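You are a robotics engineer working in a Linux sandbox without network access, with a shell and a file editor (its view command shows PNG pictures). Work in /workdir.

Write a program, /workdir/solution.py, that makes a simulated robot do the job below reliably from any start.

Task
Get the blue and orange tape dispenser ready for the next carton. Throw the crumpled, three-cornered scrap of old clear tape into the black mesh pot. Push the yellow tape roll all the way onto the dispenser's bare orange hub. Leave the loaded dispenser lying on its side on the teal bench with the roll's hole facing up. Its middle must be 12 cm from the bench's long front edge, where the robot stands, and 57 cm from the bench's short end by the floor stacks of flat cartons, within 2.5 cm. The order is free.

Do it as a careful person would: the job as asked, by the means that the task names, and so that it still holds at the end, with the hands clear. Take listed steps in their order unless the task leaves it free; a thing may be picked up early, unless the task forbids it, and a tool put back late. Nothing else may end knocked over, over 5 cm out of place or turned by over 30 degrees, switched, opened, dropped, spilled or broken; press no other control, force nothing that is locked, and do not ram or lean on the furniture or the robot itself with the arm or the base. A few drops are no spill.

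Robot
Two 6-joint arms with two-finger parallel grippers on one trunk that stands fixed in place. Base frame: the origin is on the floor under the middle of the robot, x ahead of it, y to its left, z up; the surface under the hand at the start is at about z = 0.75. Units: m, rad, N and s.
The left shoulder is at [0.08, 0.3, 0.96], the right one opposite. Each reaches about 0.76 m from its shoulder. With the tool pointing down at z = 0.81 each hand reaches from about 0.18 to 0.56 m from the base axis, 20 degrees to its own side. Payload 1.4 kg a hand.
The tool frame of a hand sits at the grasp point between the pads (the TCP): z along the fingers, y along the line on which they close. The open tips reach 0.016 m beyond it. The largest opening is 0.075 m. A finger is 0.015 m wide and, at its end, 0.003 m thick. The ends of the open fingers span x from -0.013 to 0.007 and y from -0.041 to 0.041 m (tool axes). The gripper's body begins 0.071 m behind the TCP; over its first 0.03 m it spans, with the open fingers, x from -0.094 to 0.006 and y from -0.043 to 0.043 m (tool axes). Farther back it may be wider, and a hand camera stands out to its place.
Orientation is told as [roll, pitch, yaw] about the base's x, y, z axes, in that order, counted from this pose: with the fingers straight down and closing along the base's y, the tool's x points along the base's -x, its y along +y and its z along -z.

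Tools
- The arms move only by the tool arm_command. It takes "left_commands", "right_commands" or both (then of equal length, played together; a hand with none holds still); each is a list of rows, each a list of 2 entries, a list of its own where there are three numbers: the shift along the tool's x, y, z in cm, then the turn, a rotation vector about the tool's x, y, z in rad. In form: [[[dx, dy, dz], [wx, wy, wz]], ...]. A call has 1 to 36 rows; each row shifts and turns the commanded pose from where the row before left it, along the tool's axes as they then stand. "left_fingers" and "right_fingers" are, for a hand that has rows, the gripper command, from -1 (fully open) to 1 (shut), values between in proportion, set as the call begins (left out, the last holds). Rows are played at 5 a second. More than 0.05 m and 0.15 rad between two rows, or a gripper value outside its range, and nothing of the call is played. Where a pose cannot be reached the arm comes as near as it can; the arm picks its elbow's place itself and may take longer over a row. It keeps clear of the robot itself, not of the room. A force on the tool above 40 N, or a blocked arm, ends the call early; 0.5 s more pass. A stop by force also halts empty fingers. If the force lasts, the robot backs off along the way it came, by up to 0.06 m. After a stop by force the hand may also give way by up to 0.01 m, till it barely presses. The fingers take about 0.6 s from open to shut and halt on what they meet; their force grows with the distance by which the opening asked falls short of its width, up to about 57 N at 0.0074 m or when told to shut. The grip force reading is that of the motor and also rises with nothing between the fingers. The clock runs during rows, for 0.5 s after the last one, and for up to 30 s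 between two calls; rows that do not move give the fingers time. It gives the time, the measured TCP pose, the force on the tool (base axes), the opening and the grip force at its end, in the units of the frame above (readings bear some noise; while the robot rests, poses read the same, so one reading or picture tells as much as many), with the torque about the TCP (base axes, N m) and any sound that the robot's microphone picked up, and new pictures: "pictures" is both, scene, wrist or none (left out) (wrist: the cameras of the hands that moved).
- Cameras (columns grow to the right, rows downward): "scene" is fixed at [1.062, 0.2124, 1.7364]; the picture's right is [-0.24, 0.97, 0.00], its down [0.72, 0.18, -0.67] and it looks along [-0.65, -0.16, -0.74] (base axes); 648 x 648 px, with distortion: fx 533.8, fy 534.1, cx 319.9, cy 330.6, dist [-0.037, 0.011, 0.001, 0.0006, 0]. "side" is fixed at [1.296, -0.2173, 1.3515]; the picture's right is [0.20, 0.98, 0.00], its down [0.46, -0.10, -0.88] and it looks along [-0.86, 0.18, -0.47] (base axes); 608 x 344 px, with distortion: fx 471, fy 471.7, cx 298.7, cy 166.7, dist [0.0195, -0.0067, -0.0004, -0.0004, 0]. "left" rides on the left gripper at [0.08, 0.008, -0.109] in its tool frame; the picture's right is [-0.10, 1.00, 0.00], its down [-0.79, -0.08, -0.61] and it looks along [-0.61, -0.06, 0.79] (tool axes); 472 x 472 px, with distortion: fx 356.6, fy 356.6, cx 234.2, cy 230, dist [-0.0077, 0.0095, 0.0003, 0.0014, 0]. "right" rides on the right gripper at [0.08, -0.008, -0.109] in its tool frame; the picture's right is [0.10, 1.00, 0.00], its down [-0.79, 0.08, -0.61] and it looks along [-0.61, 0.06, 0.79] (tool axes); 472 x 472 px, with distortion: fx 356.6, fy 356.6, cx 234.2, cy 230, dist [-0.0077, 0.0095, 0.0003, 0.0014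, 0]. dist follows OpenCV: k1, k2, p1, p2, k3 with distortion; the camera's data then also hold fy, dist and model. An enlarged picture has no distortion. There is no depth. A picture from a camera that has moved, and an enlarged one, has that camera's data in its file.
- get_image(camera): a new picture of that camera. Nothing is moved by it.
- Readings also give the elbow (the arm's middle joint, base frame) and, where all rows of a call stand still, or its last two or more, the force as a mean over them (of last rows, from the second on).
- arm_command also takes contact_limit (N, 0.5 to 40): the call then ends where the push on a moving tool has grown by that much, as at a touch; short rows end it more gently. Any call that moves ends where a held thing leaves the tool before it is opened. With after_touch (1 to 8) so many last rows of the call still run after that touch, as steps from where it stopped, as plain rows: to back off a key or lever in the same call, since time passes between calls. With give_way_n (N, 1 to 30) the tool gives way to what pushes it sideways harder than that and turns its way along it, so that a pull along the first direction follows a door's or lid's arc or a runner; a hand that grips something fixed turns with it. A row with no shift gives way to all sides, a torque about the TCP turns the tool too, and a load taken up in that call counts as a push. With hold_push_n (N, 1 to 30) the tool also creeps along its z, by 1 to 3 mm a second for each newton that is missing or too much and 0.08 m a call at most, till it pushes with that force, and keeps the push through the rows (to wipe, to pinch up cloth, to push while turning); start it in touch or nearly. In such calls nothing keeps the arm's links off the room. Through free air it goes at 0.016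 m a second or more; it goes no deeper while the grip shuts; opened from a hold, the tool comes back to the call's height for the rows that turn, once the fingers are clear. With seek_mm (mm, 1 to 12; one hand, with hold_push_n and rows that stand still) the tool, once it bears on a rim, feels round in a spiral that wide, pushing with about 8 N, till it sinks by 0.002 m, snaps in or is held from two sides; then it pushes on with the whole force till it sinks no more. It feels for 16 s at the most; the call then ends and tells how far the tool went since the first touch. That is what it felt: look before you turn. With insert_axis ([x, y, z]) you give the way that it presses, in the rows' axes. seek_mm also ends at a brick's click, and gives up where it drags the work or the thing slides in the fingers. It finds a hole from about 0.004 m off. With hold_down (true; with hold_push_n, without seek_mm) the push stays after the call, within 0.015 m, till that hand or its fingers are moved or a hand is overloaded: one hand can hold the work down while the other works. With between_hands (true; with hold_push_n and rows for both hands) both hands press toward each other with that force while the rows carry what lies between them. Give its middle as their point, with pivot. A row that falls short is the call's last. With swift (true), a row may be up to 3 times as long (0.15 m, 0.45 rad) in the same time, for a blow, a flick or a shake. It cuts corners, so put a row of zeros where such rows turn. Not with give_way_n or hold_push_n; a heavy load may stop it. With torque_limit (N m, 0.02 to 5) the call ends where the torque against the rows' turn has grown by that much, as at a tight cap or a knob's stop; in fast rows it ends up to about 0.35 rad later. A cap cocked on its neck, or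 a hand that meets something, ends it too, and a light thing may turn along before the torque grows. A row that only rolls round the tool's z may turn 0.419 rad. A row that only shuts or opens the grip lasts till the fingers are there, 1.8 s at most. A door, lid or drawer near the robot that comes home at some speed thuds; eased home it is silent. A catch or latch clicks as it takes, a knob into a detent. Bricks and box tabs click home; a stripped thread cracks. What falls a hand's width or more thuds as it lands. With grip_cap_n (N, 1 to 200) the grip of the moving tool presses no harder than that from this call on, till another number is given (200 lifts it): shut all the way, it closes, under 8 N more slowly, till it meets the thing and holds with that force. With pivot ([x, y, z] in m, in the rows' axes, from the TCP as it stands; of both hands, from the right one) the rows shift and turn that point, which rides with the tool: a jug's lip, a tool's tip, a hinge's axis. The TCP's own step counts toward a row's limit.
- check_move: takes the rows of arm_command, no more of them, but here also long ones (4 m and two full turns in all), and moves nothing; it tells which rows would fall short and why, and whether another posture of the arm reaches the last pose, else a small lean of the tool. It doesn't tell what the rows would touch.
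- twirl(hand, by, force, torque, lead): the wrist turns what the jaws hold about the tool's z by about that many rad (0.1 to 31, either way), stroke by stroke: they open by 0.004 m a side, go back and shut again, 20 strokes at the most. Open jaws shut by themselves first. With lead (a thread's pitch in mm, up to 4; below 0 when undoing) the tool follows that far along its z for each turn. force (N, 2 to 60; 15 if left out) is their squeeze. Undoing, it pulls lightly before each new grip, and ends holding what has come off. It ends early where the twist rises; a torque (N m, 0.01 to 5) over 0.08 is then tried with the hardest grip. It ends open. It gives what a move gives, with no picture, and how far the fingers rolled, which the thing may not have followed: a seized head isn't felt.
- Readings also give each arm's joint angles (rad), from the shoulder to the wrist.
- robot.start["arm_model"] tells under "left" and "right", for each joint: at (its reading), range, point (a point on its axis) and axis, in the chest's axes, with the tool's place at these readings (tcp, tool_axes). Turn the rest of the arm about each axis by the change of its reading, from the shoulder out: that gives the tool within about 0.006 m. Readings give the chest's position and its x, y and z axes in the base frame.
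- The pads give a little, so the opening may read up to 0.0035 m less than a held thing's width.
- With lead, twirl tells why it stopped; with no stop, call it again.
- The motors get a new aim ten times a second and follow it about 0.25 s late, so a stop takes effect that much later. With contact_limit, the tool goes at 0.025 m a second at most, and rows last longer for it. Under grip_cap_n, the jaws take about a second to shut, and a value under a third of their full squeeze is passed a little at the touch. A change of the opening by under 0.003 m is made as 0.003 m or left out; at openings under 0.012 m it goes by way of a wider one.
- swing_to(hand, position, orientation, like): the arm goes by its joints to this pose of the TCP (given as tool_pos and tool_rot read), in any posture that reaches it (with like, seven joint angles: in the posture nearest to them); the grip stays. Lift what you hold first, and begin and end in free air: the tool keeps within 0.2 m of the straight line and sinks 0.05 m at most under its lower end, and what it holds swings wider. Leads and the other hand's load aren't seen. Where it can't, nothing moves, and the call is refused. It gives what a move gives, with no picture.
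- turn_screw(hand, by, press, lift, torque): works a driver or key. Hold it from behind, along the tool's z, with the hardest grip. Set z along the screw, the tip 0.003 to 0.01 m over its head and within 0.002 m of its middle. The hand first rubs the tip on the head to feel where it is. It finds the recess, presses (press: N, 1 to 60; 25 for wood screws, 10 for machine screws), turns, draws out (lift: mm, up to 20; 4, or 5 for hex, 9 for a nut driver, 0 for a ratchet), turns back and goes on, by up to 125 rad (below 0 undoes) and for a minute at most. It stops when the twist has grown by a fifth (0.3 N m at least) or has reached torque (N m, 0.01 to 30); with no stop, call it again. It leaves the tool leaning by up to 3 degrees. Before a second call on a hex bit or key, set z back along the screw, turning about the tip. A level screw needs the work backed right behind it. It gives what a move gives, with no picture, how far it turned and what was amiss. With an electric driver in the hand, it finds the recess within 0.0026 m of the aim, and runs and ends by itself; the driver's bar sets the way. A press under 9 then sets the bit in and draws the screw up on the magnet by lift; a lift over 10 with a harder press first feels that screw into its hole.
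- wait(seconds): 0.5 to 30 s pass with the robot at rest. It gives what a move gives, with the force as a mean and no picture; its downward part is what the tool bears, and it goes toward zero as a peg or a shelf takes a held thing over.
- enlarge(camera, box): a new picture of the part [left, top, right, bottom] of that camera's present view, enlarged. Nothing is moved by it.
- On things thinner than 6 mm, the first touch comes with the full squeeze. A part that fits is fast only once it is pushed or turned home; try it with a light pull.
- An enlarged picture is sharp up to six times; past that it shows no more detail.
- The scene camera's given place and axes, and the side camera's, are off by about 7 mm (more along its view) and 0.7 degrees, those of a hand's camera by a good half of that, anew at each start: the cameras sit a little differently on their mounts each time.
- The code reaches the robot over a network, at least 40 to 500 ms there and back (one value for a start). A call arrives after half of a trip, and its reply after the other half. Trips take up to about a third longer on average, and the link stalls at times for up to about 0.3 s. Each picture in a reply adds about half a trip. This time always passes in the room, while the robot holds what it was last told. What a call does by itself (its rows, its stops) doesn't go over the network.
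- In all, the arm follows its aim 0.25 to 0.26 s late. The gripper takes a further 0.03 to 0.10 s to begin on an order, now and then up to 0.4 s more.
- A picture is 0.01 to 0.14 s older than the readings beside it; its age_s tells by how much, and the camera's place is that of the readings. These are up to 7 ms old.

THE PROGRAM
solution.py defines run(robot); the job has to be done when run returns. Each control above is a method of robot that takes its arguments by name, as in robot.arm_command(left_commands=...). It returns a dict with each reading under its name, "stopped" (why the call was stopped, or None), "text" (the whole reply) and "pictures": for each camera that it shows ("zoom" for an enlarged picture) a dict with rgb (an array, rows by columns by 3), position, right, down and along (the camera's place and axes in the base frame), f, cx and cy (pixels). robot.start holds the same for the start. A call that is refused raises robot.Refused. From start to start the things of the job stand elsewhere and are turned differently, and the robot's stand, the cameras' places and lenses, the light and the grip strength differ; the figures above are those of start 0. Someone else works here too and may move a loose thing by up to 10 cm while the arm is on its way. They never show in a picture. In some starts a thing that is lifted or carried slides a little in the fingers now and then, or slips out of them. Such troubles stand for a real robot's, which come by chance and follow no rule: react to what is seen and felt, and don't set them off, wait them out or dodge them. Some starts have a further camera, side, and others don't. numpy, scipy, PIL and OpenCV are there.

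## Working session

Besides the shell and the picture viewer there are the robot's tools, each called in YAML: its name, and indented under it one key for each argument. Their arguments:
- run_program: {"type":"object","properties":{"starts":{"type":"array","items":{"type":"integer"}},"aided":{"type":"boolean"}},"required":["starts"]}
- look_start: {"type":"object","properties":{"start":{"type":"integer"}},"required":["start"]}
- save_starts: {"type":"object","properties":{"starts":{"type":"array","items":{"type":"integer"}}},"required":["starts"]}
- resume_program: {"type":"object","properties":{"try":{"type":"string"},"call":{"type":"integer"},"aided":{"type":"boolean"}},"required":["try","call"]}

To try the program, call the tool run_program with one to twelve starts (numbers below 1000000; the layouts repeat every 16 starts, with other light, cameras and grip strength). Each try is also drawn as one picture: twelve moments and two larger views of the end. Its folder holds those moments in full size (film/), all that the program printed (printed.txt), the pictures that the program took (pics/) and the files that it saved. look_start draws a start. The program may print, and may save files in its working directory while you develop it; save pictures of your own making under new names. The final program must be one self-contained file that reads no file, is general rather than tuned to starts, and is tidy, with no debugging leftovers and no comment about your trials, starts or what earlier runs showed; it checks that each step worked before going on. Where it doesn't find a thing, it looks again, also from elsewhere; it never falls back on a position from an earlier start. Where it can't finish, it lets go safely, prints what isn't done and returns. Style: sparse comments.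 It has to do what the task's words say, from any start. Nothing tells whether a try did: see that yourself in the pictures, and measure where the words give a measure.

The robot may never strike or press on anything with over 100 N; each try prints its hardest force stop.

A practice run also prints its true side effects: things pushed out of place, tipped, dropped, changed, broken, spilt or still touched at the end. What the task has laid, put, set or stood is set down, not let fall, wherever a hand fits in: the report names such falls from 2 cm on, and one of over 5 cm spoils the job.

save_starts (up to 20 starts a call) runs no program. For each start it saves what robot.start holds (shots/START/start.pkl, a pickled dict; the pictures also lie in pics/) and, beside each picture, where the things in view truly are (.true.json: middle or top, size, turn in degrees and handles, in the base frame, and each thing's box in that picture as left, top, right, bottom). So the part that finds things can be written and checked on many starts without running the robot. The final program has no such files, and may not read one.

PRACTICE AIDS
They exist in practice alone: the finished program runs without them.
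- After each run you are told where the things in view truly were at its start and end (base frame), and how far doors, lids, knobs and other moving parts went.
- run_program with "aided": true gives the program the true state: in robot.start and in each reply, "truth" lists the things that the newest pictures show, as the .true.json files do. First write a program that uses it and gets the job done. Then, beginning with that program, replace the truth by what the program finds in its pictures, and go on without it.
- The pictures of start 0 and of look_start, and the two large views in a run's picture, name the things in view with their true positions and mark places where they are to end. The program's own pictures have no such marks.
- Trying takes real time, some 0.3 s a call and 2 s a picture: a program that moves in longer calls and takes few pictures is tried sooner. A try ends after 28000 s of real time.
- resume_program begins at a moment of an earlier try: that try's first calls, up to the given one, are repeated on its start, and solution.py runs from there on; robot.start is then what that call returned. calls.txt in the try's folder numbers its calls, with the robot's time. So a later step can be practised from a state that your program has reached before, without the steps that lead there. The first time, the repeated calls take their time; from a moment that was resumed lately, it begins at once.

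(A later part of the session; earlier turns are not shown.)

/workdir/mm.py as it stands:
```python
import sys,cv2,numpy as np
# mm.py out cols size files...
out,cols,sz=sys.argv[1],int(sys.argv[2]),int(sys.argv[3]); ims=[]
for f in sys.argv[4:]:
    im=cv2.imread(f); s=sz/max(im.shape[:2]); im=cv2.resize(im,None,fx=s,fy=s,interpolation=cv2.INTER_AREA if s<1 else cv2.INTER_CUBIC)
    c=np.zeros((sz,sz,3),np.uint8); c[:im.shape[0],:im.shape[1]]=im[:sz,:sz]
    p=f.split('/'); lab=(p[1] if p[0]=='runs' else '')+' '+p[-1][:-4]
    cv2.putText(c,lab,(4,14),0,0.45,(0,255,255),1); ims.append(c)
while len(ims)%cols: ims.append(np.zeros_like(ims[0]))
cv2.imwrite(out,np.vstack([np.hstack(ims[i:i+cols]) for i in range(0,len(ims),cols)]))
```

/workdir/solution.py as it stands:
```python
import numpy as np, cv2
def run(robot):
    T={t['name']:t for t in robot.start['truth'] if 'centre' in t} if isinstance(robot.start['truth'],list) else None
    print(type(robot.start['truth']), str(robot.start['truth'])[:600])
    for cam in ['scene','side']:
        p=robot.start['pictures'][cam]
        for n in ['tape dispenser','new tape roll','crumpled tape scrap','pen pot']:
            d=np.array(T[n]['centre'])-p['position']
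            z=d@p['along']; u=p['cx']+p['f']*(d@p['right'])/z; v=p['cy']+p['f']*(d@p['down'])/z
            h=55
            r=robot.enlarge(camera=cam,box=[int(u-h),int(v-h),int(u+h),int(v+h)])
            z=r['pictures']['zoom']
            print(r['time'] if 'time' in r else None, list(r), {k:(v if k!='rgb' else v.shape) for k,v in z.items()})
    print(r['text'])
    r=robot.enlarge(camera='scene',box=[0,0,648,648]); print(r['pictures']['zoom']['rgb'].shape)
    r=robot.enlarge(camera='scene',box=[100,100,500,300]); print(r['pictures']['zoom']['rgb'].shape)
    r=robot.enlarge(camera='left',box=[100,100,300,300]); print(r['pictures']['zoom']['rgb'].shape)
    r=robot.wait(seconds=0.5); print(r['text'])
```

View /workdir/v/a.png

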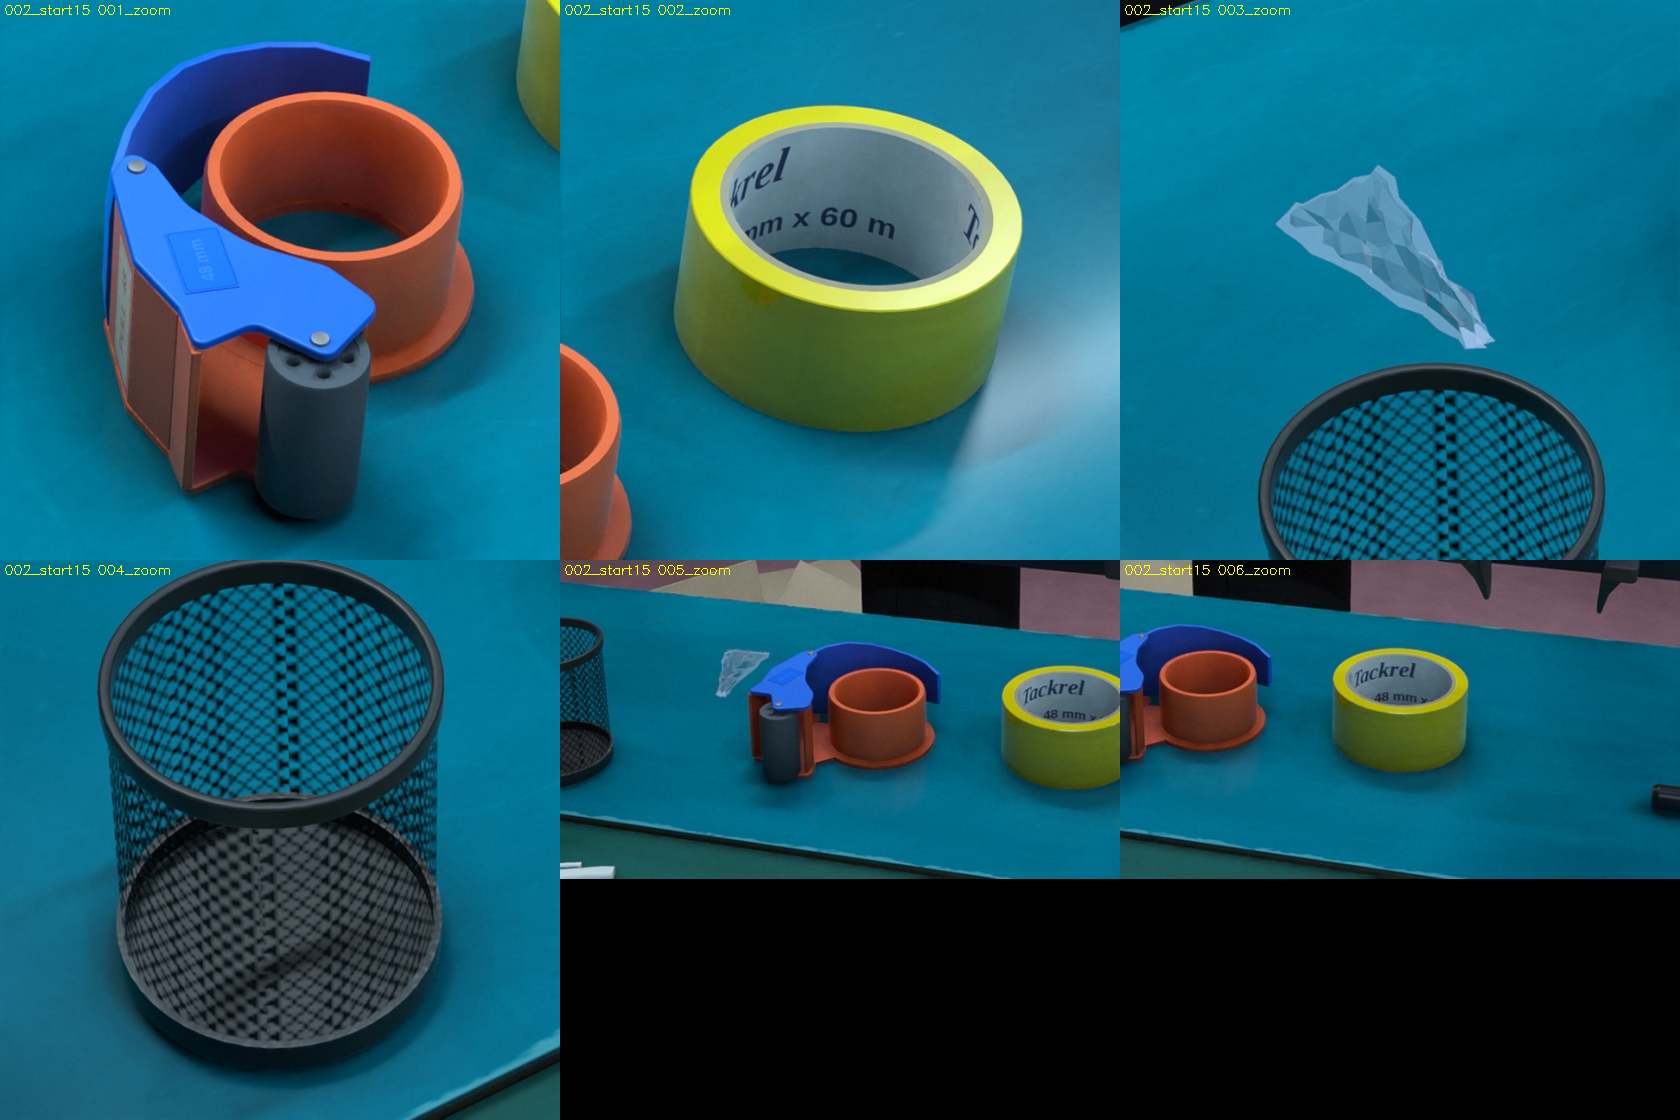

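```bash
cd /workdir; mkdir -p dev; cat > dev/base.py <<'E'
import numpy as np, cv2, pickle
from scipy.spatial.transform import Rotation as Rot
np.set_printoptions(precision=4,suppress=True,linewidth=160)
R0=np.diag([-1.,1,-1])
def rpy2R(r): return Rot.from_euler('xyz',r).as_matrix()@R0
def R2rpy(R): return Rot.from_matrix(R@R0).as_euler('xyz')
def ex(w): return cv2.Rodrigues(np.asarray(w,float))[0]
def lg(R): return Rot.from_matrix(R).as_rotvec()
def TR(yaw=0,tilt=0): return ex([0,0,yaw])@ex([0,-tilt,0])@R0
LOG=[]
class Arm:
    def __init__(s,robot,side):
        s.robot=robot; s.side=side; s.take(robot.start); s.cp=s.p.copy(); s.cR=s.R.copy()
    def take(s,r):
        s.r=r; k=s.side
        s.p=np.array(r[k+'_tool_pos']); s.R=rpy2R(r[k+'_tool_rot']); s.f=np.array(r[k+'_ft_force']); s.op=r[k+'_opening']; s.q=np.array(r[k+'_joint angles'])
    def rows(s,p0,Ra,p,R,step=0.04,rstep=0.12,ease=True):
        w=lg(Ra.T@R); n=int(max(1,np.ceil(max(np.linalg.norm(p-p0)/step,np.linalg.norm(w)/rstep))))
        wt=np.ones(n) if not ease else np.r_[0.4,np.ones(n),0.4]
        ts=np.r_[0,np.cumsum(wt)/wt.sum()]
        out=[]
        for a,b in zip(ts[:-1],ts[1:]):
            Rc=Ra@ex(w*a)
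            out.append([(100*Rc.T@(p-p0)*(b-a)).tolist(),(w*(b-a)).tolist()])
        return out
    def cmd(s,rows,fingers=None,**kw):
        a={s.side+'_commands':rows}
        if fingers is not None: a[s.side+'_fingers']=fingers
        for d,w in rows:
            s.cp=s.cp+s.cR@np.array(d)/100; s.cR=s.cR@ex(w)
        r=s.robot.arm_command(**a,**kw); s.take(r); LOG.append(r)
        print(s.side,'t',r['time'],'p',s.p,'rpy',R2rpy(s.R),'dp(mm)',(1000*(s.p-s.cp)).round(1),'dr',np.degrees(lg(s.R@s.cR.T)).round(2),'f',s.f,'op',s.op,r[s.side+'_gripper_force'],r['stopped'])
        return r
    def go(s,p,R=None,step=0.04,frm='cmd',**kw):
        p0,Ra=(s.cp,s.cR) if frm=='cmd' else (s.p,s.R)
        return s.cmd(s.rows(p0,Ra,np.array(p,float),Ra if R is None else R,step),**kw)
    def hold(s,n=1,**kw): return s.cmd([[[0,0,0],[0,0,0]]]*n,**kw)
def truth(r): return {t['name']:t for t in r['truth'] if 'centre' in t}
def zoom(robot,cam,pt,h=55):
    p=robot.start['pictures'][cam]
    d=np.array(pt)-p['position']
    z=d@p['along']; u=p['cx']+p['f']*(d@p['right'])/z; v=p['cy']+p['f']*(d@p['down'])/z
    H,W=p['rgb'].shape[:2]; u=np.clip(u,h,W-h); v=np.clip(v,h,H-h)
    r=robot.enlarge(camera=cam,box=[int(u-h),int(v-h),int(u+h),int(v+h)]); LOG.append(r); return r
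def dump(): pickle.dump(LOG,open('log.pkl','wb'))
E
cat > dev/e1.py <<'E'
def run(robot):
    LOG.append(robot.start)
    T=truth(robot.start); L=Arm(robot,'left'); Rr=Arm(robot,'right')
    roll=np.array(T['new tape roll']['centre']); hub=np.array(T['tape hub']['centre'])
    L.hold();L.hold()
    r=L.go([roll[0],roll[1]+0.044,0.86],TR(),pictures='wrist'); print(r['text'])
    L.hold();L.hold()
    for d in [[.001,0,0]]*5+[[-.001,0,0]]*6+[[0,.001,0]]*5+[[0,-.001,0]]*6+[[0,0,.001]]*6+[[0,0,-.001]]*6:
        L.cmd([[(100*L.cR.T@d).tolist(),[0,0,0]]])
    L.go([roll[0],roll[1],0.87],TR(),pictures='wrist')
    L.go([roll[0],roll[1]+0.044,0.83],TR(),pictures='both')
    L.go([roll[0],roll[1]+0.044,0.88],TR())
    L.go([hub[0],hub[1],0.87],TR(),pictures='both')
    L.go([hub[0]+.03,hub[1],0.88],TR(0,-0.3),pictures='both')
    L.go([hub[0],hub[1]+.035,0.84],TR(-0.5,0),pictures='both')
    L.go([hub[0],hub[1],0.87],TR(-1.5,0),pictures='both')
    L.go([hub[0],hub[1],0.87],TR(0.8,0),pictures='both')
    L.go([.3,.3,.9],TR(),fingers=1,pictures='wrist')
    Rr.go([.33,-.5,.85],TR(-.5),pictures='wrist')
    Rr.go([.26,-.46,.85],TR(-1.57),pictures='wrist')
    dump()
E
cat dev/base.py dev/e1.py > solution.py
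```

```text
(no output)
```

run_program:
  starts: [15]
  aided: true

```text
start 15: the program ran to its end; ended at 64 s after 50 calls; force stops 0; side effects: none; picture: runs/003_start15/film.png
truly, at the start (base frame, m): crumpled tape scrap middle [0.339, -0.092, 0.755], turned 96.0 degrees; pen pot top [0.498, -0.168, 0.754], turned -78.0 degrees; tape hub middle [0.415, 0.056, 0.773], turned to -0.1 degrees (shut 0.0, open 360.0); tape dispenser middle [0.426, 0.031, 0.78], turned 118.0 degrees; teal bench mat top [0.38, 0.12, 0.75], turned -90.0 degrees; new tape roll middle [0.4, 0.2, 0.774], turned -90.0 degrees; pen pot middle [0.498, -0.168, 0.799], turned -78.0 degrees; marker pen middle [0.45, 0.45, 0.759], turned -90.0 degrees; sleeve offcut middle [0.555, -0.36, 0.751], turned -90.0 degrees; sleeve offcut middle [0.582, -0.298, 0.75], turned -89.0 degrees; sleeve offcut middle [0.58, -0.289, 0.747], turned -90.0 degrees; sleeve offcut middle [0.585, -0.246, 0.747], turned -90.0 degrees; sleeve offcut middle [0.599, -0.345, 0.747], turned -90.0 degrees; sleeve offcut middle [0.621, -0.244, 0.747], turned -90.0 degrees; tape brake middle [0.374, 0.034, 0.78], turned to -0.0 degrees (shut 0.0, open 7.0); sleeve snippet middle [0.558, 0.536, 0.751], turned -90.0 degrees
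truly, at the end (base frame, m): crumpled tape scrap middle [0.339, -0.092, 0.755], turned 96.0 degrees; pen pot top [0.498, -0.168, 0.754], turned -78.0 degrees; tape hub middle [0.415, 0.056, 0.773], turned to -0.1 degrees (shut 0.0, open 360.0); tape dispenser middle [0.426, 0.031, 0.78], turned 118.0 degrees; teal bench mat top [0.38, 0.12, 0.75], turned -90.0 degrees; new tape roll middle [0.4, 0.2, 0.774], turned -90.0 degrees; marker pen middle [0.45, 0.45, 0.759], turned -90.0 degrees; tape brake middle [0.374, 0.034, 0.78], turned to -0.0 degrees (shut 0.0, open 7.0); sleeve offcut middle [0.555, -0.36, 0.751], turned -90.0 degrees; pressure roller middle [0.481, 0.003, 0.78], turned to 0.0 degrees (shut 0.0, open 360.0); sleeve offcut middle [0.599, -0.345, 0.747], turned -90.0 degrees; sleeve offcut middle [0.582, -0.298, 0.75], turned -89.0 degrees; sleeve offcut middle [0.58, -0.289, 0.747], turned -90.0 degrees; pen pot middle [0.498, -0.168, 0.799], turned -78.0 degrees; sleeve snippet middle [0.558, 0.536, 0.751], turned -90.0 degrees; sleeve offcut middle [0.585, -0.246, 0.747], turned -90.0 degrees
truly, parts that move: tape hub turns from 0 (shut) to 360 (open) degrees: -0.1 at the start, -0.1 to -0.1 on the way, -0.1 at the end; tape brake turns from 0 (shut) to 7 (open) degrees: -0 at the start, -0 to -0 on the way, -0 at the end; pressure roller turns from 0 (shut) to 360 (open) degrees: 0 at the start, 0 to 0 on the way, 0 at the end
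3962 0.245  0.8595] rpy [ 0.007  0.014 -0.002] dp(mm) [-2.8  2.  -5.5] dr [ 0.4   0.8  -0.12] f [ 0.1  0.6 -2.5] op 0.075 0.0 None
left t 32.7 p [0.3963 0.2449 0.8594] rpy [ 0.007  0.014 -0.002] dp(mm) [-2.7  1.9 -4.6] dr [ 0.4   0.8  -0.12] f [ 0.  0. -2.] op 0.075 0.1 None
left t 33.7 p [0.3965 0.2449 0.8593] rpy [ 0.007  0.014 -0.002] dp(mm) [-2.5  1.9 -3.7] dr [ 0.4   0.8  -0.12] f [ 0.1 -0.5 -1. ] op 0.075 0.0 None
left t 34.6 p [0.3975 0.2449 0.8593] rpy [ 0.005  0.009 -0.002] dp(mm) [-1.5  1.9 -2.7] dr [ 0.29  0.52 -0.12] f [ 2.1  0.2 -0.1] op 0.075 0.0 None
left t 35.5 p [0.3984 0.245  0.8588] rpy [ 0.005  0.005 -0.002] dp(mm) [-0.6  2.  -2.2] dr [ 0.29  0.29 -0.12] f [2.3 0.  0.8] op 0.075 0.0 None
left t 36.4 p [0.3985 0.2445 0.8586] rpy [ 0.005  0.003 -0.002] dp(mm) [-0.5  1.5 -1.4] dr [ 0.29  0.17 -0.12] f [-1.   1.1  0.1] op 0.075 0.3 None
left t 38.0 p [0.4001 0.2013 0.8719] rpy [-0.    -0.01  -0.002] dp(mm) [0.1 1.3 1.9] dr [-0.   -0.57 -0.11] f [-6.2  2.  -0.2] op 0.075 0.1 None
left t 39.6 p [0.4014 0.2432 0.8341] rpy [ 0.002 -0.014  0.002] dp(mm) [ 1.4 -0.8  4.1] dr [ 0.12 -0.8   0.12] f [1.3 0.  1.5] op 0.075 0.1 None
left t 41.3 p [0.3984 0.2447 0.8734] rpy [0.007 0.014 0.002] dp(mm) [-1.6  0.7 -6.6] dr [0.4  0.8  0.11] f [-3.5  0.5 -3.3] op 0.075 0.0 None
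left t 43.4 p [0.415  0.0551 0.874 ] rpy [-0.005 -0.009 -0.003] dp(mm) [ 0.  -0.9  4. ] dr [-0.29 -0.52 -0.17] f [-6.9  3.9 -0.8] op 0.075 0.1 None
left t 44.9 p [0.434  0.0508 0.8753] rpy [-0.018  0.085 -0.004] dp(mm) [-11.   -5.2  -4.7] dr [ -1.04 -12.32  -0.03] f [-2.   1.9 -1.3] op 0.075 0.0 None
left t 47.4 p [0.4033 0.0923 0.8259] rpy [ 0.077 -0.138 -0.494] dp(mm) [-11.7   1.3 -14.1] dr [ 0.1  -9.05  0.65] f [ 8.5 -4.5 -0.6] op 0.075 0.1 None
left t 50.5 p [0.3985 0.058  0.8529] rpy [ 0.162 -0.007 -1.491] dp(mm) [-16.5   2.  -17.1] dr [ 0.3  -9.29  0.55] f [ 2.5 -3.1 -1.7] op 0.075 0.1 None
left t 55.8 p [0.3976 0.0563 0.8556] rpy [-0.112 -0.119  0.798] dp(mm) [-17.4   0.3 -14.4] dr [ 0.41 -9.34 -0.5 ] f [ 5.1 -3.3 -0.8] op 0.075 0.0 None
left t 58.6 p [0.28   0.3001 0.867 ] rpy [ 0.002 -0.171  0.   ] dp(mm) [-20.    0.1 -33. ] dr [ 0.11 -9.8   0.01] f [ 5.3 -2.3  0.6] op 0.0 42.7 None
right t 61.0 p [ 0.3273 -0.4981  0.8511] rpy [-0.005  0.005 -0.504] dp(mm) [-2.7  1.9  1.1] dr [-0.11  0.39 -0.23] f [0.2 0.4 1. ] op 0.075 0.0 None
right t 64.0 p [ 0.2592 -0.4593  0.8488] rpy [-0.009  0.005 -1.56 ] dp(mm) [-0.8  0.7 -1.2] dr [0.28 0.52 0.57] f [ 2.6 -2.8 -1.1] op 0.075 0.1 None
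```

```bash
cd /workdir; head -c 7000 runs/003_start15/printed.txt | cut -c1-170; ls runs/003_start15 runs/003_start15/pics | grep -v json; python3 mm.py v/a.png 4 420 $(ls runs/003_start15/pics/*{left,right}.png | grep -v 000_)
```

```text
left t 0.9 p [0.398  0.2995 0.8846] rpy [ 0.007 -0.003 -0.011] dp(mm) [ 0.1 -0.2  0. ] dr [0. 0. 0.] f [ 0.4 -0.6 -0.5] op 0.075 0.0 None
left t 1.8 p [0.398  0.2995 0.8846] rpy [ 0.007 -0.003 -0.011] dp(mm) [ 0.1 -0.2  0. ] dr [0. 0. 0.] f [ 0.2 -0.1  0. ] op 0.075 0.0 None
left t 3.3 p [0.4021 0.2446 0.8651] rpy [ 0.003 -0.013 -0.002] dp(mm) [2.1 0.6 5.1] dr [ 0.17 -0.75 -0.11] f [-2.   0.9  0.2] op 0.075 0.1 None
time: 3.3
left_tool_pos: [0.4021, 0.2446, 0.8651]
left_tool_rot: [0.003, -0.013, -0.002]
left_ft_force: [-2.0, 0.9, 0.2]
left_wrist_torque: [0.02, -0.02, -0.05]
left_opening: 0.075
left_gripper_force: 0.1
left_joint angles: [0.145, 0.513, 0.0, 1.639, 0.979, 1.576, 0.143]
left_elbow: [0.2079, 0.2781, 1.1901]
right_tool_pos: [0.3967, -0.3021, 0.8842]
right_tool_rot: [-0.005, 0.002, 0.003]
right_ft_force: [0.3, -0.2, 0.0]
right_wrist_torque: [-0.04, 0.0, 0.0]
right_opening: 0.075
right_gripper_force: 0.0
right_joint angles: [-0.003, 0.468, 0.0, 1.63, 1.047, 1.576, -0.005]
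right_elbow: [0.199, -0.3, 1.1959]
left joints allow a turn about the tool's z of: [2.269, -1.92]
chest position: [-0.0001, 0.0001, 0.96]
chest axes: [[1.0, 0.0, 0.0], [0.0, 1.0, 0.0], [0.0, 0.0, 1.0]]
left t 4.3 p [0.4021 0.2446 0.8651] rpy [ 0.003 -0.013 -0.002] dp(mm) [2.1 0.6 5.1] dr [ 0.17 -0.75 -0.11] f [-0.7  0.8  1.3] op 0.075 0.0 None
left t 5.2 p [0.4021 0.2446 0.8651] rpy [ 0.003 -0.013 -0.002] dp(mm) [2.1 0.6 5.1] dr [ 0.17 -0.75 -0.11] f [-0.9  1.   1.6] op 0.075 0.0 None
left t 6.1 p [0.4021 0.2447 0.8645] rpy [ 0.003 -0.013 -0.002] dp(mm) [1.1 0.7 4.5] dr [ 0.17 -0.75 -0.11] f [-4.5  1.5  1.9] op 0.075 0.1 None
left t 7.0 p [0.4015 0.2445 0.863 ] rpy [ 0.003 -0.005 -0.002] dp(mm) [-0.5  0.5  3. ] dr [ 0.17 -0.29 -0.11] f [-3.2  0.2 -0.5] op 0.075 0.0 None
left t 7.9 p [0.4017 0.2446 0.8629] rpy [ 0.003 -0.005 -0.002] dp(mm) [-1.3  0.6  2.9] dr [ 0.17 -0.29 -0.11] f [-4.9  1.1  0.4] op 0.075 0.1 None
left t 8.8 p [0.4035 0.2447 0.8625] rpy [ 0.003 -0.007 -0.002] dp(mm) [-0.5  0.7  2.5] dr [ 0.17 -0.4  -0.11] f [-0.1  0.8  0.1] op 0.075 0.1 None
left t 9.8 p [0.404  0.2444 0.8622] rpy [ 0.003 -0.007 -0.002] dp(mm) [-1.   0.4  2.2] dr [ 0.17 -0.4  -0.11] f [-4.4  0.5 -0.5] op 0.075 0.1 None
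left t 10.7 p [0.4043 0.2444 0.8623] rpy [ 0.003 -0.009 -0.002] dp(mm) [0.3 0.4 2.3] dr [ 0.17 -0.52 -0.11] f [-0.6  0.6 -0.3] op 0.075 0.1 None
left t 11.6 p [0.4043 0.2445 0.8623] rpy [ 0.003 -0.009 -0.002] dp(mm) [1.3 0.5 2.3] dr [ 0.17 -0.52 -0.11] f [0.8 0.2 0.3] op 0.075 0.0 None
left t 12.5 p [0.4027 0.2448 0.8614] rpy [ 0.005 -0.003 -0.001] dp(mm) [0.7 0.8 1.4] dr [ 0.29 -0.17 -0.06] f [ 3.3 -0.1  0.5] op 0.075 0.0 None
left t 13.4 p [0.4021 0.245  0.8606] rpy [ 0.005 -0.002 -0.001] dp(mm) [1.1 1.  0.6] dr [ 0.29 -0.11 -0.06] f [ 3.1 -0.7  0.4] op 0.075 0.2 None
left t 14.4 p [0.4008 0.2453 0.8596] rpy [ 0.005  0.002 -0.002] dp(mm) [ 0.8  1.3 -0.4] dr [ 0.29  0.11 -0.11] f [ 3.5 -0.4  0. ] op 0.075 0.2 None
left t 15.3 p [0.3985 0.2453 0.8577] rpy [ 0.005  0.007 -0.002] dp(mm) [-0.5  1.3 -2.3] dr [ 0.29  0.4  -0.12] f [-1.4  1.5  0. ] op 0.075 0.1 None
left t 16.2 p [0.3987 0.2456 0.8577] rpy [ 0.005  0.007 -0.002] dp(mm) [-0.3  0.6 -2.3] dr [ 0.29  0.4  -0.12] f [ 2.7 -0.9  0.4] op 0.075 0.1 None
left t 17.1 p [0.3986 0.2465 0.8575] rpy [0.005 0.007 0.002] dp(mm) [-0.4  0.5 -2.5] dr [0.29 0.4  0.11] f [ 3.8 -0.1 -0.8] op 0.075 0.1 None
left t 18.0 p [0.3986 0.2464 0.8575] rpy [ 0.005  0.007 -0.   ] dp(mm) [-0.4 -0.6 -2.5] dr [ 0.29  0.4  -0.  ] f [ 4.  -0.7 -0.1] op 0.075 0.1 None
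left t 18.9 p [0.3988 0.2471 0.8573] rpy [0.005 0.007 0.002] dp(mm) [-0.2 -0.9 -2.7] dr [0.29 0.4  0.11] f [ 3.4 -1.6  1.3] op 0.075 0.0 None
left t 19.8 p [0.399  0.2488 0.8575] rpy [0.005 0.007 0.002] dp(mm) [-0.  -0.2 -2.5] dr [0.29 0.4  0.11] f [ 3.1 -1.5 -0.8] op 0.075 0.1 None
left t 20.8 p [0.3989 0.2485 0.8574] rpy [0.005 0.007 0.002] dp(mm) [-0.1  0.5 -2.6] dr [0.29 0.4  0.11] f [ 3.9 -0.7 -0.8] op 0.075 0.1 None
left t 21.7 p [0.3988 0.2476 0.8575] rpy [ 0.005  0.007 -0.   ] dp(mm) [-0.2  0.6 -2.5] dr [ 0.29  0.4  -0.  ] f [ 1.5 -0.2 -1. ] op 0.075 0.0 None
left t 22.6 p [0.3987 0.2472 0.8575] rpy [ 0.005  0.007 -0.   ] dp(mm) [-0.3  1.2 -2.5] dr [ 0.29  0.4  -0.  ] f [ 2.3  0.1 -0.5] op 0.075 0.0 None
left t 23.6 p [0.3987 0.2465 0.8576] rpy [ 0.005  0.007 -0.   ] dp(mm) [-0.3  1.5 -2.4] dr [ 0.29  0.4  -0.  ] f [ 3.9  0.5 -0.4] op 0.075 0.0 None
left t 24.4 p [0.3986 0.246  0.8576] rpy [ 0.005  0.007 -0.002] dp(mm) [-0.4  2.  -2.4] dr [ 0.29  0.4  -0.12] f [ 2.2  0.4 -0.7] op 0.075 0.0 None
left t 25.4 p [0.3984 0.2454 0.8574] rpy [ 0.005  0.007 -0.002] dp(mm) [-0.6  2.4 -2.6] dr [ 0.29  0.4  -0.12] f [ 1.6  0.9 -1.7] op 0.075 0.0 None
left t 26.3 p [0.3984 0.2454 0.8574] rpy [ 0.005  0.007 -0.002] dp(mm) [-0.6  2.4 -3.6] dr [ 0.29  0.4  -0.12] f [ 1.4  0.3 -1. ] op 0.075 0.1 None
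left t 27.2 p [0.398  0.2449 0.8575] rpy [ 0.005  0.008 -0.002] dp(mm) [-1.   1.9 -4.5] dr [ 0.29  0.46 -0.12] f [-0.6 -0.6 -2.3] op 0.075 0.1 None
left t 28.1 p [0.3977 0.2445 0.8579] rpy [ 0.005  0.008 -0.002] dp(mm) [-1.3  1.5 -5.1] dr [ 0.29  0.46 -0.12] f [ 0.5  0.3 -1.3] op 0.075 0.1 None
left t 29.1 p [0.3972 0.2446 0.8584] rpy [ 0.007  0.01  -0.002] dp(mm) [-1.8  1.6 -5.6] dr [ 0.4   0.57 -0.12] f [ 0.6  0.4 -1.6] op 0.075 0.1 None
left t 30.0 p [0.3962 0.2447 0.8591] rpy [ 0.007  0.014 -0.002] dp(mm) [-2.8  1.7 -5.9] dr [ 0.4   0.8  -0.12] f [-1.5  0.8 -0.6] op 0.075 0.1 None
left t 30.9 p [0.3961 0.2451 0.8597] rpy [ 0.007  0.016 -0.002] dp(mm) [-2.9  2.1 -6.3] dr [ 0.4   0.92 -0.12] f [ 0.6  0.7 -2.4] op 0.075 0.0 None
left t 31.8 p [0.3962 0.245  0.8595] rpy [ 0.007  0.014 -0.002] dp(mm) [-2.8  2.  -5.5] dr [ 0.4   0.8  -0.12] f [ 0.1  0.6 -2.5] op 0.075 0.0 None
left t 32.7 p [0.3963 0.2449 0.8594] rpy [ 0.007  0.014 -0.002] dp(mm) [-2.7  1.9 -4.6] dr [ 0.4   0.8  -0.12] f [ 0.  0. -2.] op 0.075 0.1 None
left t 33.7 p [0.3965 0.2449 0.8593] rpy [ 0.007  0.014 -0.002] dp(mm) [-2.5  1.9 -3.7] dr [ 0.4   0.8  -0.12] f [ 0.1 -0.5 -1. ] op 0.075 0.0 None
left t 34.6 p [0.3975 0.2449 0.8593] rpy [ 0.005  0.009 -0.002] dp(mm) [-1.5  1.9 -2.7] dr [ 0.29  0.52 -0.12] f [ 2.1  0.2 -0.1] op 0.075 0.0 None
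left t 35.5 p [0.3984 0.245  0.8588] rpy [ 0.005  0.005 -0.002] dp(mm) [-0.6  2.  -2.2] dr [ 0.29  0.29 -0.12] f [2.3 0.  0.8] op 0.075 0.0 None
left t 36.4 p [0.3985 0.2445 0.8586] rpy [ 0.005  0.003 -0.002] dp(mm) [-0.5  1.5 -1.4] dr [ 0.29  0.17 -0.12] f [-1.   1.1  0.1] op 0.075 0.3 None
left t 38.0 p [0.4001 0.2013 0.8719] rpy [-0.    -0.01  -0.002] dp(mm) [0.1 1.3 1.9] dr [-0.   -0.57 -0.11] f [-6.2  2.  -0.2] op 0.075 0.1 None
left t 39.6 p [0.4014 0.2432 0.8341] rpy [ 0.002 -0.014  0.002] dp(mm) [ 1.4 -0.8  4.1] dr [ 0.12 -0.8   0.12] f [1.3 0.  1.5] op 0.075 0.1 None
left t 41.3 p [0.3984 0.2447 0.8734] rpy [0.007 0.014 0.002] dp(mm) [-1.6  0.7 -6.6] dr [0.4  0.8  0.11] f [-3.5  0.5 -3.3] op 0.075 0.0 None
left t 43.4 p [0.415  0.0551 0.874 ] rpy [-0.005 -0.009 -0.003] dp(mm) [ 0.  -0.9  4. ] dr [-0.29 -0.52
runs/003_start15:
calls.txt
film
film.png
log.pkl
pics
printed.txt
solution.py

runs/003_start15/pics:
000_left.png
000_right.png
000_scene.png
000_side.png
003_left.png
046_left.png
048_left.png
048_scene.png
050_left.png
050_scene.png
051_left.png
051_scene.png
052_left.png
052_scene.png
053_left.png
053_scene.png
054_left.png
054_scene.png
055_left.png
056_right.png
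058_right.png
```

View /workdir/v/a.png

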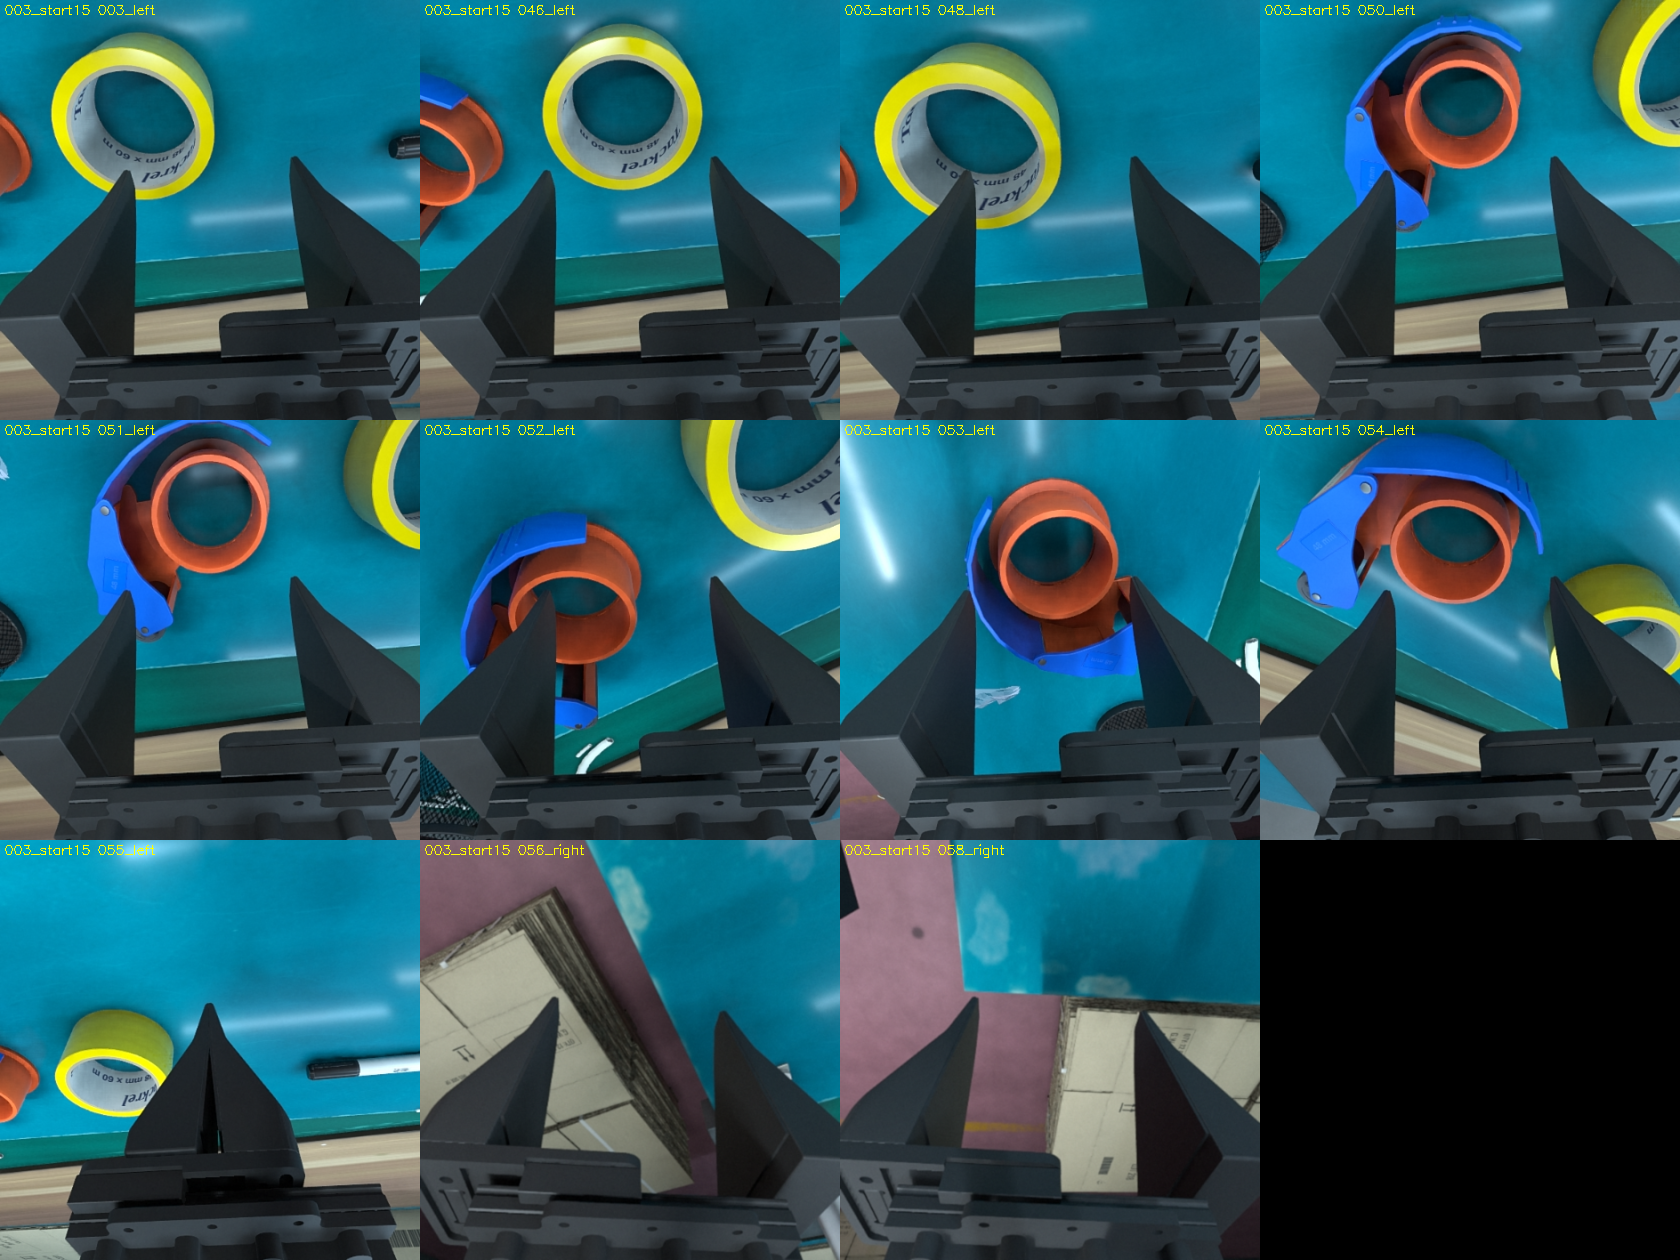

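```bash
cd /workdir; cat >> dev/base.py <<'E'
class Kin:
    J=[0,1,3,4,5,6]
    def __init__(s,start,side):
        m=start['arm_model'][side]; s.o=np.array(start['chest position'])*0+np.array(start['chest position'])
        s.q0=np.array(m['at'])[s.J]; s.pt=np.array(m['point'])[s.J]+s.o; a=np.array(m['axis'])[s.J]; s.ax=a/np.linalg.norm(a,axis=1)[:,None]
        s.lim=np.array(m['range'])[s.J]; s.p0=np.array(m['tcp'])+s.o; s.R0=Rot.from_matrix(np.array(m['tool_axes']).T).as_matrix()
    def fk(s,q,jac=False):
        R=np.eye(3); t=np.zeros(3); A=[];P=[]
        for i in range(6):
            A.append(R@s.ax[i]); P.append(R@s.pt[i]+t)
            Ri=ex(s.ax[i]*(q[i]-s.q0[i])); t=t+R@(s.pt[i]-Ri@s.pt[i]); R=R@Ri
        p=R@s.p0+t
        if jac: A=np.array(A); return p,R@s.R0,np.vstack([np.cross(A,p-np.array(P)).T,A.T])
        return p,R@s.R0
    def ik(s,p,R,q=None):
        q=s.q0.copy() if q is None else np.array(q,float)
        for _ in range(60):
            pp,RR,J=s.fk(q,True); e=np.r_[p-pp,lg(R@RR.T)]
            if np.abs(e).max()<1e-5: return q
            d=np.linalg.solve(J.T@J+1e-5*np.eye(6),J.T@e); q=np.clip(q+d*min(1,0.4/np.abs(d).max()),s.lim[:,0],s.lim[:,1])
        return None
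E
cat > a1.py <<'E'
exec(open('dev/base.py').read())
import re
LOG=pickle.load(open('runs/003_start15/log.pkl','rb'))
K=Kin(LOG[0],'left')
lines=[l for l in open('runs/003_start15/printed.txt') if re.match(r'(left|right) t ',l)]
for r,l in zip(LOG[1:],lines):
    if not l.startswith('left'): continue
    q=np.array(r['left_joint angles'])[K.J]; p,R=K.fk(q)
    pm=np.array(r['left_tool_pos']); Rm=rpy2R(r['left_tool_rot'])
    dp=np.array(re.search(r'dp\(mm\) \[(.*?)\]',l).group(1).split(),float)/1000; dr=np.radians(np.array(re.search(r'dr \[(.*?)\]',l).group(1).split(),float))
    qc=K.ik(pm-dp,ex(-dr)@Rm,q); qm=K.ik(pm,Rm,q)
    print((1000*(p-pm)).round(1),np.degrees(lg(R@Rm.T)).round(2),'lag mrad',None if qc is None else (1000*(qc-qm)).round(1),qm.round(4))
print(LOG[-8]['text'])
E
python3 a1.py
```

```text
[-0.2  0.3 -0.1] [0.02 0.02 0.05] lag mrad [-0.5 -0.4  0.6 -0.2 -0.  -0.5] [ 0.0058  0.4686  1.6257  1.0444  1.5777 -0.0051]
[-0.2  0.3 -0.1] [0.02 0.02 0.05] lag mrad [-0.5 -0.4  0.6 -0.2 -0.  -0.5] [ 0.0058  0.4686  1.6257  1.0444  1.5777 -0.0051]
[-0.3  0.1 -0.2] [ 0.04  0.09 -0.  ] lag mrad [ 0.  11.1  6.7 -5.2 -4.8  2. ] [0.1449 0.5124 1.6387 0.9782 1.5755 0.143 ]
[-0.3  0.1 -0.2] [ 0.04  0.09 -0.  ] lag mrad [ 0.  11.1  6.7 -5.2 -4.8  2. ] [0.1449 0.5124 1.6387 0.9782 1.5755 0.143 ]
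[-0.3  0.1 -0.2] [ 0.04  0.09 -0.  ] lag mrad [ 0.  11.1  6.7 -5.2 -4.8  2. ] [0.1449 0.5124 1.6387 0.9782 1.5755 0.143 ]
[-0.  -0.  -0.4] [ 0.04  0.09 -0.  ] lag mrad [-0.1 13.9 -0.3 -1.1 -4.8  1.9] [0.1447 0.5131 1.6401 0.9761 1.5755 0.1427]
[-0.4  0.3 -0.4] [ 0.1   0.03 -0.  ] lag mrad [-0.7 10.2 -2.4 -3.3 -3.7  1.2] [0.1449 0.5203 1.6366 0.9803 1.5744 0.143 ]
[0.  0.1 0.1] [ 0.08 -0.08 -0.  ] lag mrad [-0.7 13.  -7.2 -1.3 -3.7  1.2] [0.1446 0.5211 1.6358 0.9803 1.5744 0.1427]
[0.1 0.5 0.2] [ 0.06 -0.08 -0.  ] lag mrad [-0.3 11.4 -6.1  1.1 -3.9  1.6] [0.1438 0.5262 1.6292 0.9798 1.5747 0.1419]
[ 0.1 -0.  -0.2] [ 0.07 -0.02 -0.  ] lag mrad [-1.2 12.7 -9.3  3.1 -3.9  0.7] [0.1444 0.5286 1.6268 0.9799 1.5747 0.1424]
[-0.  -0.1  0.3] [ 0.06 -0.02 -0.  ] lag mrad [-0.9 10.1 -4.4  2.9 -4.2  1. ] [0.1444 0.5277 1.6274 0.9782 1.575  0.1424]
[0.1 0.6 0.3] [ 0.06 -0.02 -0.  ] lag mrad [-0.3  6.5  1.1  0.9 -4.2  1.7] [0.1441 0.5276 1.6275 0.9781 1.575  0.1422]
[-0.2 -0.2 -0.2] [-0.02 -0.08 -0.06] lag mrad [-0.1  1.8  3.6 -3.2 -5.4  0.9] [0.1443 0.5286 1.6308 0.98   1.5761 0.1434]
[0.2 0.4 0.4] [-0.01 -0.08 -0.06] lag mrad [ 0.6 -1.5  5.2 -2.6 -5.3  1.6] [0.144  0.5284 1.6348 0.9773 1.576  0.1431]
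[0.3 0.3 0.1] [ 0.01 -0.14 -0.01] lag mrad [ 1.4 -5.1  6.  -3.4 -4.7  3.3] [0.1435 0.5286 1.6394 0.9764 1.5754 0.1416]
[ 0.3 -0.2  0.4] [ 0.06 -0.09 -0.01] lag mrad [ 1.2 -7.7  1.  -0.9 -4.   3.3] [0.1441 0.5276 1.65   0.9718 1.5747 0.1422]
[0.2 0.3 0.4] [ 0.06 -0.09 -0.01] lag mrad [-0.5 -8.8  2.7 -1.5 -4.   1.5] [0.1433 0.5281 1.6492 0.9721 1.5747 0.1413]
[ 0.2 -0.2  0.1] [-0.05 -0.07 -0.12] lag mrad [-0.4 -8.7  1.6 -0.5 -4.  -2.3] [0.1405 0.5275 1.651  0.9709 1.5747 0.1426]
[0.3 0.2 0.1] [ 0.06 -0.09 -0.01] lag mrad [-3.4 -9.3  2.5 -0.9 -4.  -3.4] [0.141  0.5276 1.6508 0.971  1.5747 0.1411]
[ 0.1 -0.2  0.3] [ 0.06 -0.09 -0.06] lag mrad [ -3.9 -10.4   3.4  -0.6  -4.   -5.8] [0.1389 0.5282 1.6507 0.9704 1.5747 0.141 ]
[0.2 0.3 0.1] [ 0.06 -0.09  0.11] lag mrad [ -2.  -10.4   4.3  -1.5  -4.1  -4. ] [0.1345 0.5278 1.6505 0.971  1.5747 0.1366]
[ 0.2 -0.1  0.2] [ 0.06 -0.09 -0.01] lag mrad [-0.3 -9.9  3.1 -0.8 -4.1 -2.2] [0.1353 0.5277 1.6511 0.9706 1.5747 0.1374]
[0.2 0.1 0.1] [ 0.06 -0.09 -0.01] lag mrad [-0.3 -9.4  2.7 -0.9 -4.1 -0.3] [0.1379 0.5277 1.6507 0.971  1.5747 0.138 ]
[ 0.2 -0.2  0.1] [ 0.06 -0.09 -0.01] lag mrad [ 1.2 -8.7  1.7 -0.6 -4.   1.2] [0.1389 0.5276 1.6509 0.9709 1.5747 0.139 ]
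[0.2 0.1 0. ] [ 0.06 -0.09 -0.06] lag mrad [ 2.  -8.4  1.7 -0.8 -4.   2. ] [0.1407 0.5278 1.6501 0.9715 1.5747 0.1408]
[0.3 0.6 0. ] [ 0.06 -0.09  0.11] lag mrad [ 3.  -7.9  0.8 -0.5 -4.   5.1] [0.1423 0.5277 1.6502 0.9714 1.5747 0.1404]
[ 0.2 -0.3  0.2] [ 0.06 -0.09 -0.01] lag mrad [ 4.  -7.2 -1.1  0.7 -4.   6. ] [0.1439 0.5276 1.6513 0.9705 1.5747 0.142 ]
[ 0.2 -0.3  0.2] [ 0.06 -0.09 -0.01] lag mrad [ 4.  -8.6 -3.2  4.2 -4.   6. ] [0.1439 0.5276 1.6513 0.9705 1.5747 0.142 ]
[0.2 0.2 0.2] [ 0.08 -0.03  0.11] lag mrad [ 2.6 -9.6 -5.7  6.6 -3.9  4.7] [0.1452 0.5272 1.6516 0.9715 1.5745 0.1433]
[-0.1  0.  -0.1] [ 0.1   0.08 -0.01] lag mrad [ 1.5 -9.5 -8.4  9.2 -3.8  3.5] [0.1464 0.5258 1.6521 0.9724 1.5745 0.1445]
[ 0.1 -0.   0.1] [-0.02 -0.04 -0.  ] lag mrad [  0.8 -10.3  -9.6   9.   -5.5   2.9] [0.147  0.5254 1.6511 0.9762 1.5762 0.1451]
[ 0.  0. -0.] [ 0.02 -0.04 -0.  ] lag mrad [  1.  -10.7 -11.1   6.9  -4.9   3. ] [0.1469 0.5245 1.6503 0.9818 1.5756 0.145 ]
[ 0.2  0.3 -0.1] [ 0.02 -0.1   0.11] lag mrad [  2.1 -12.5 -10.3   5.9  -4.6   4.1] [0.1458 0.5249 1.6475 0.9862 1.5754 0.1439]
[-0.  -0.3  0.1] [ 0.02  0.02 -0.  ] lag mrad [  1.7 -10.  -10.5   5.6  -4.9   3.8] [0.1461 0.5238 1.6497 0.9831 1.5756 0.1442]
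[ 0.1 -0.2  0.2] [ 0.02 -0.04 -0.  ] lag mrad [ 1.5 -9.2 -7.8  2.2 -4.9  3.6] [0.1464 0.5243 1.6493 0.983  1.5756 0.1444]
[-0.1 -0.2  0.3] [ 0.02 -0.04 -0.  ] lag mrad [ 1.6 -8.8 -4.7 -1.3 -4.9  3.6] [0.1463 0.5252 1.6484 0.9831 1.5756 0.1444]
[ 0.4  0.3 -0. ] [ 0.08 -0.09  0.11] lag mrad [ 2.5 -6.3 -3.4 -0.  -3.7  4.5] [0.1454 0.5239 1.6494 0.9781 1.5744 0.1435]
[-0.4  0.2 -0. ] [0.07 0.08 0.11] lag mrad [ 2.8 -5.1 -2.3  1.7 -4.3  4.9] [0.145  0.524  1.6505 0.9729 1.575  0.1431]
[ 0.3 -0.2 -0. ] [ 0.04 -0.03 -0.01] lag mrad [ 1.4 -2.7 -2.2  1.3 -4.6  3.5] [0.1464 0.5231 1.6524 0.9699 1.5752 0.1445]
[-0.2  0.1 -0.2] [ 0.06  0.04 -0.  ] lag mrad [ 2.  12.1 -9.2  6.8 -2.5  3.9] [0.2529 0.5307 1.5825 1.0189 1.5732 0.2509]
[0.4 0.1 0.3] [ 0.06 -0.08 -0.  ] lag mrad [-3.1 13.9 -1.8  1.4 -4.1 -5.1] [0.148  0.5551 1.7043 0.8688 1.5748 0.15  ]
[-0.1  0.3 -0.2] [ 0.03  0.07 -0.  ] lag mrad [ -0.7 -15.1  -6.9   7.2  -4.9  -2.6] [0.1456 0.5141 1.6063 1.0362 1.5756 0.1477]
[-0.2  0.6  0.1] [-0.02 -0.02 -0.06] lag mrad [-2.  12.2 -4.2  2.4 -0.4  0.9] [0.5508 0.8298 1.0745 1.2272 1.5711 0.5479]
[-0.2  0.2 -0.2] [0.03 0.06 0.12] lag mrad None [0.5184 1.0668 0.6505 1.4897 1.5132 0.5134]
[-0.1  0.4 -0.3] [0.02 0.05 0.02] lag mrad [ -42.8  153.7 -312.6  290.6  -87.4  -48.4] [0.5718 0.6578 1.5581 0.7942 1.6582 0.0775]
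[-0.2  0.4 -0.3] [0.01 0.02 0.11] lag mrad [ -61.3  156.9 -347.9  307.3 -113.3  -64.3] [ 0.7384  0.6444  1.4902  0.8908  1.684  -0.7585]
[ 0.2 -0.1  0.1] [-0.    0.04 -0.01] lag mrad [ -55.7  172.8 -333.   295.4  -91.7  -40.8] [0.5592 0.5418 1.6253 0.8394 1.6624 1.3443]
[-0.1 -0.2  0.1] [-0.    0.07 -0.  ] lag mrad [  -1.   187.2 -312.8  296.7   -2.2   -1. ] [ 0.0013 -0.0894  2.359   0.7012  1.573   0.0014]
time: 43.4
left_tool_pos: [0.415, 0.0551, 0.874]
left_tool_rot: [-0.005, -0.009, -0.003]
left_ft_force: [-6.9, 3.9, -0.8]
left_wrist_torque: [-0.05, -0.05, -0.04]
left_opening: 0.075
left_gripper_force: 0.1
left_joint angles: [0.55, 0.827, 0.0, 1.079, 1.225, 1.571, 0.546]
left_elbow: [0.2429, 0.188, 1.139]
right_tool_pos: [0.3967, -0.3021, 0.8842]
right_tool_rot: [-0.005, 0.002, 0.003]
right_ft_force: [-1.0, -0.5, 0.5]
right_wrist_torque: [0.0, -0.01, -0.02]
right_opening: 0.075
right_gripper_force: 0.1
right_joint angles: [-0.003, 0.468, 0.0, 1.63, 1.047, 1.576, -0.005]
right_elbow: [0.199, -0.3, 1.1959]
left joints allow a turn about the tool's z of: [2.618, -1.396]
chest position: [-0.0001, 0.0001, 0.96]
chest axes: [[1.0, 0.0, 0.0], [0.0, 1.0, 0.0], [0.0, 0.0, 1.0]]
```

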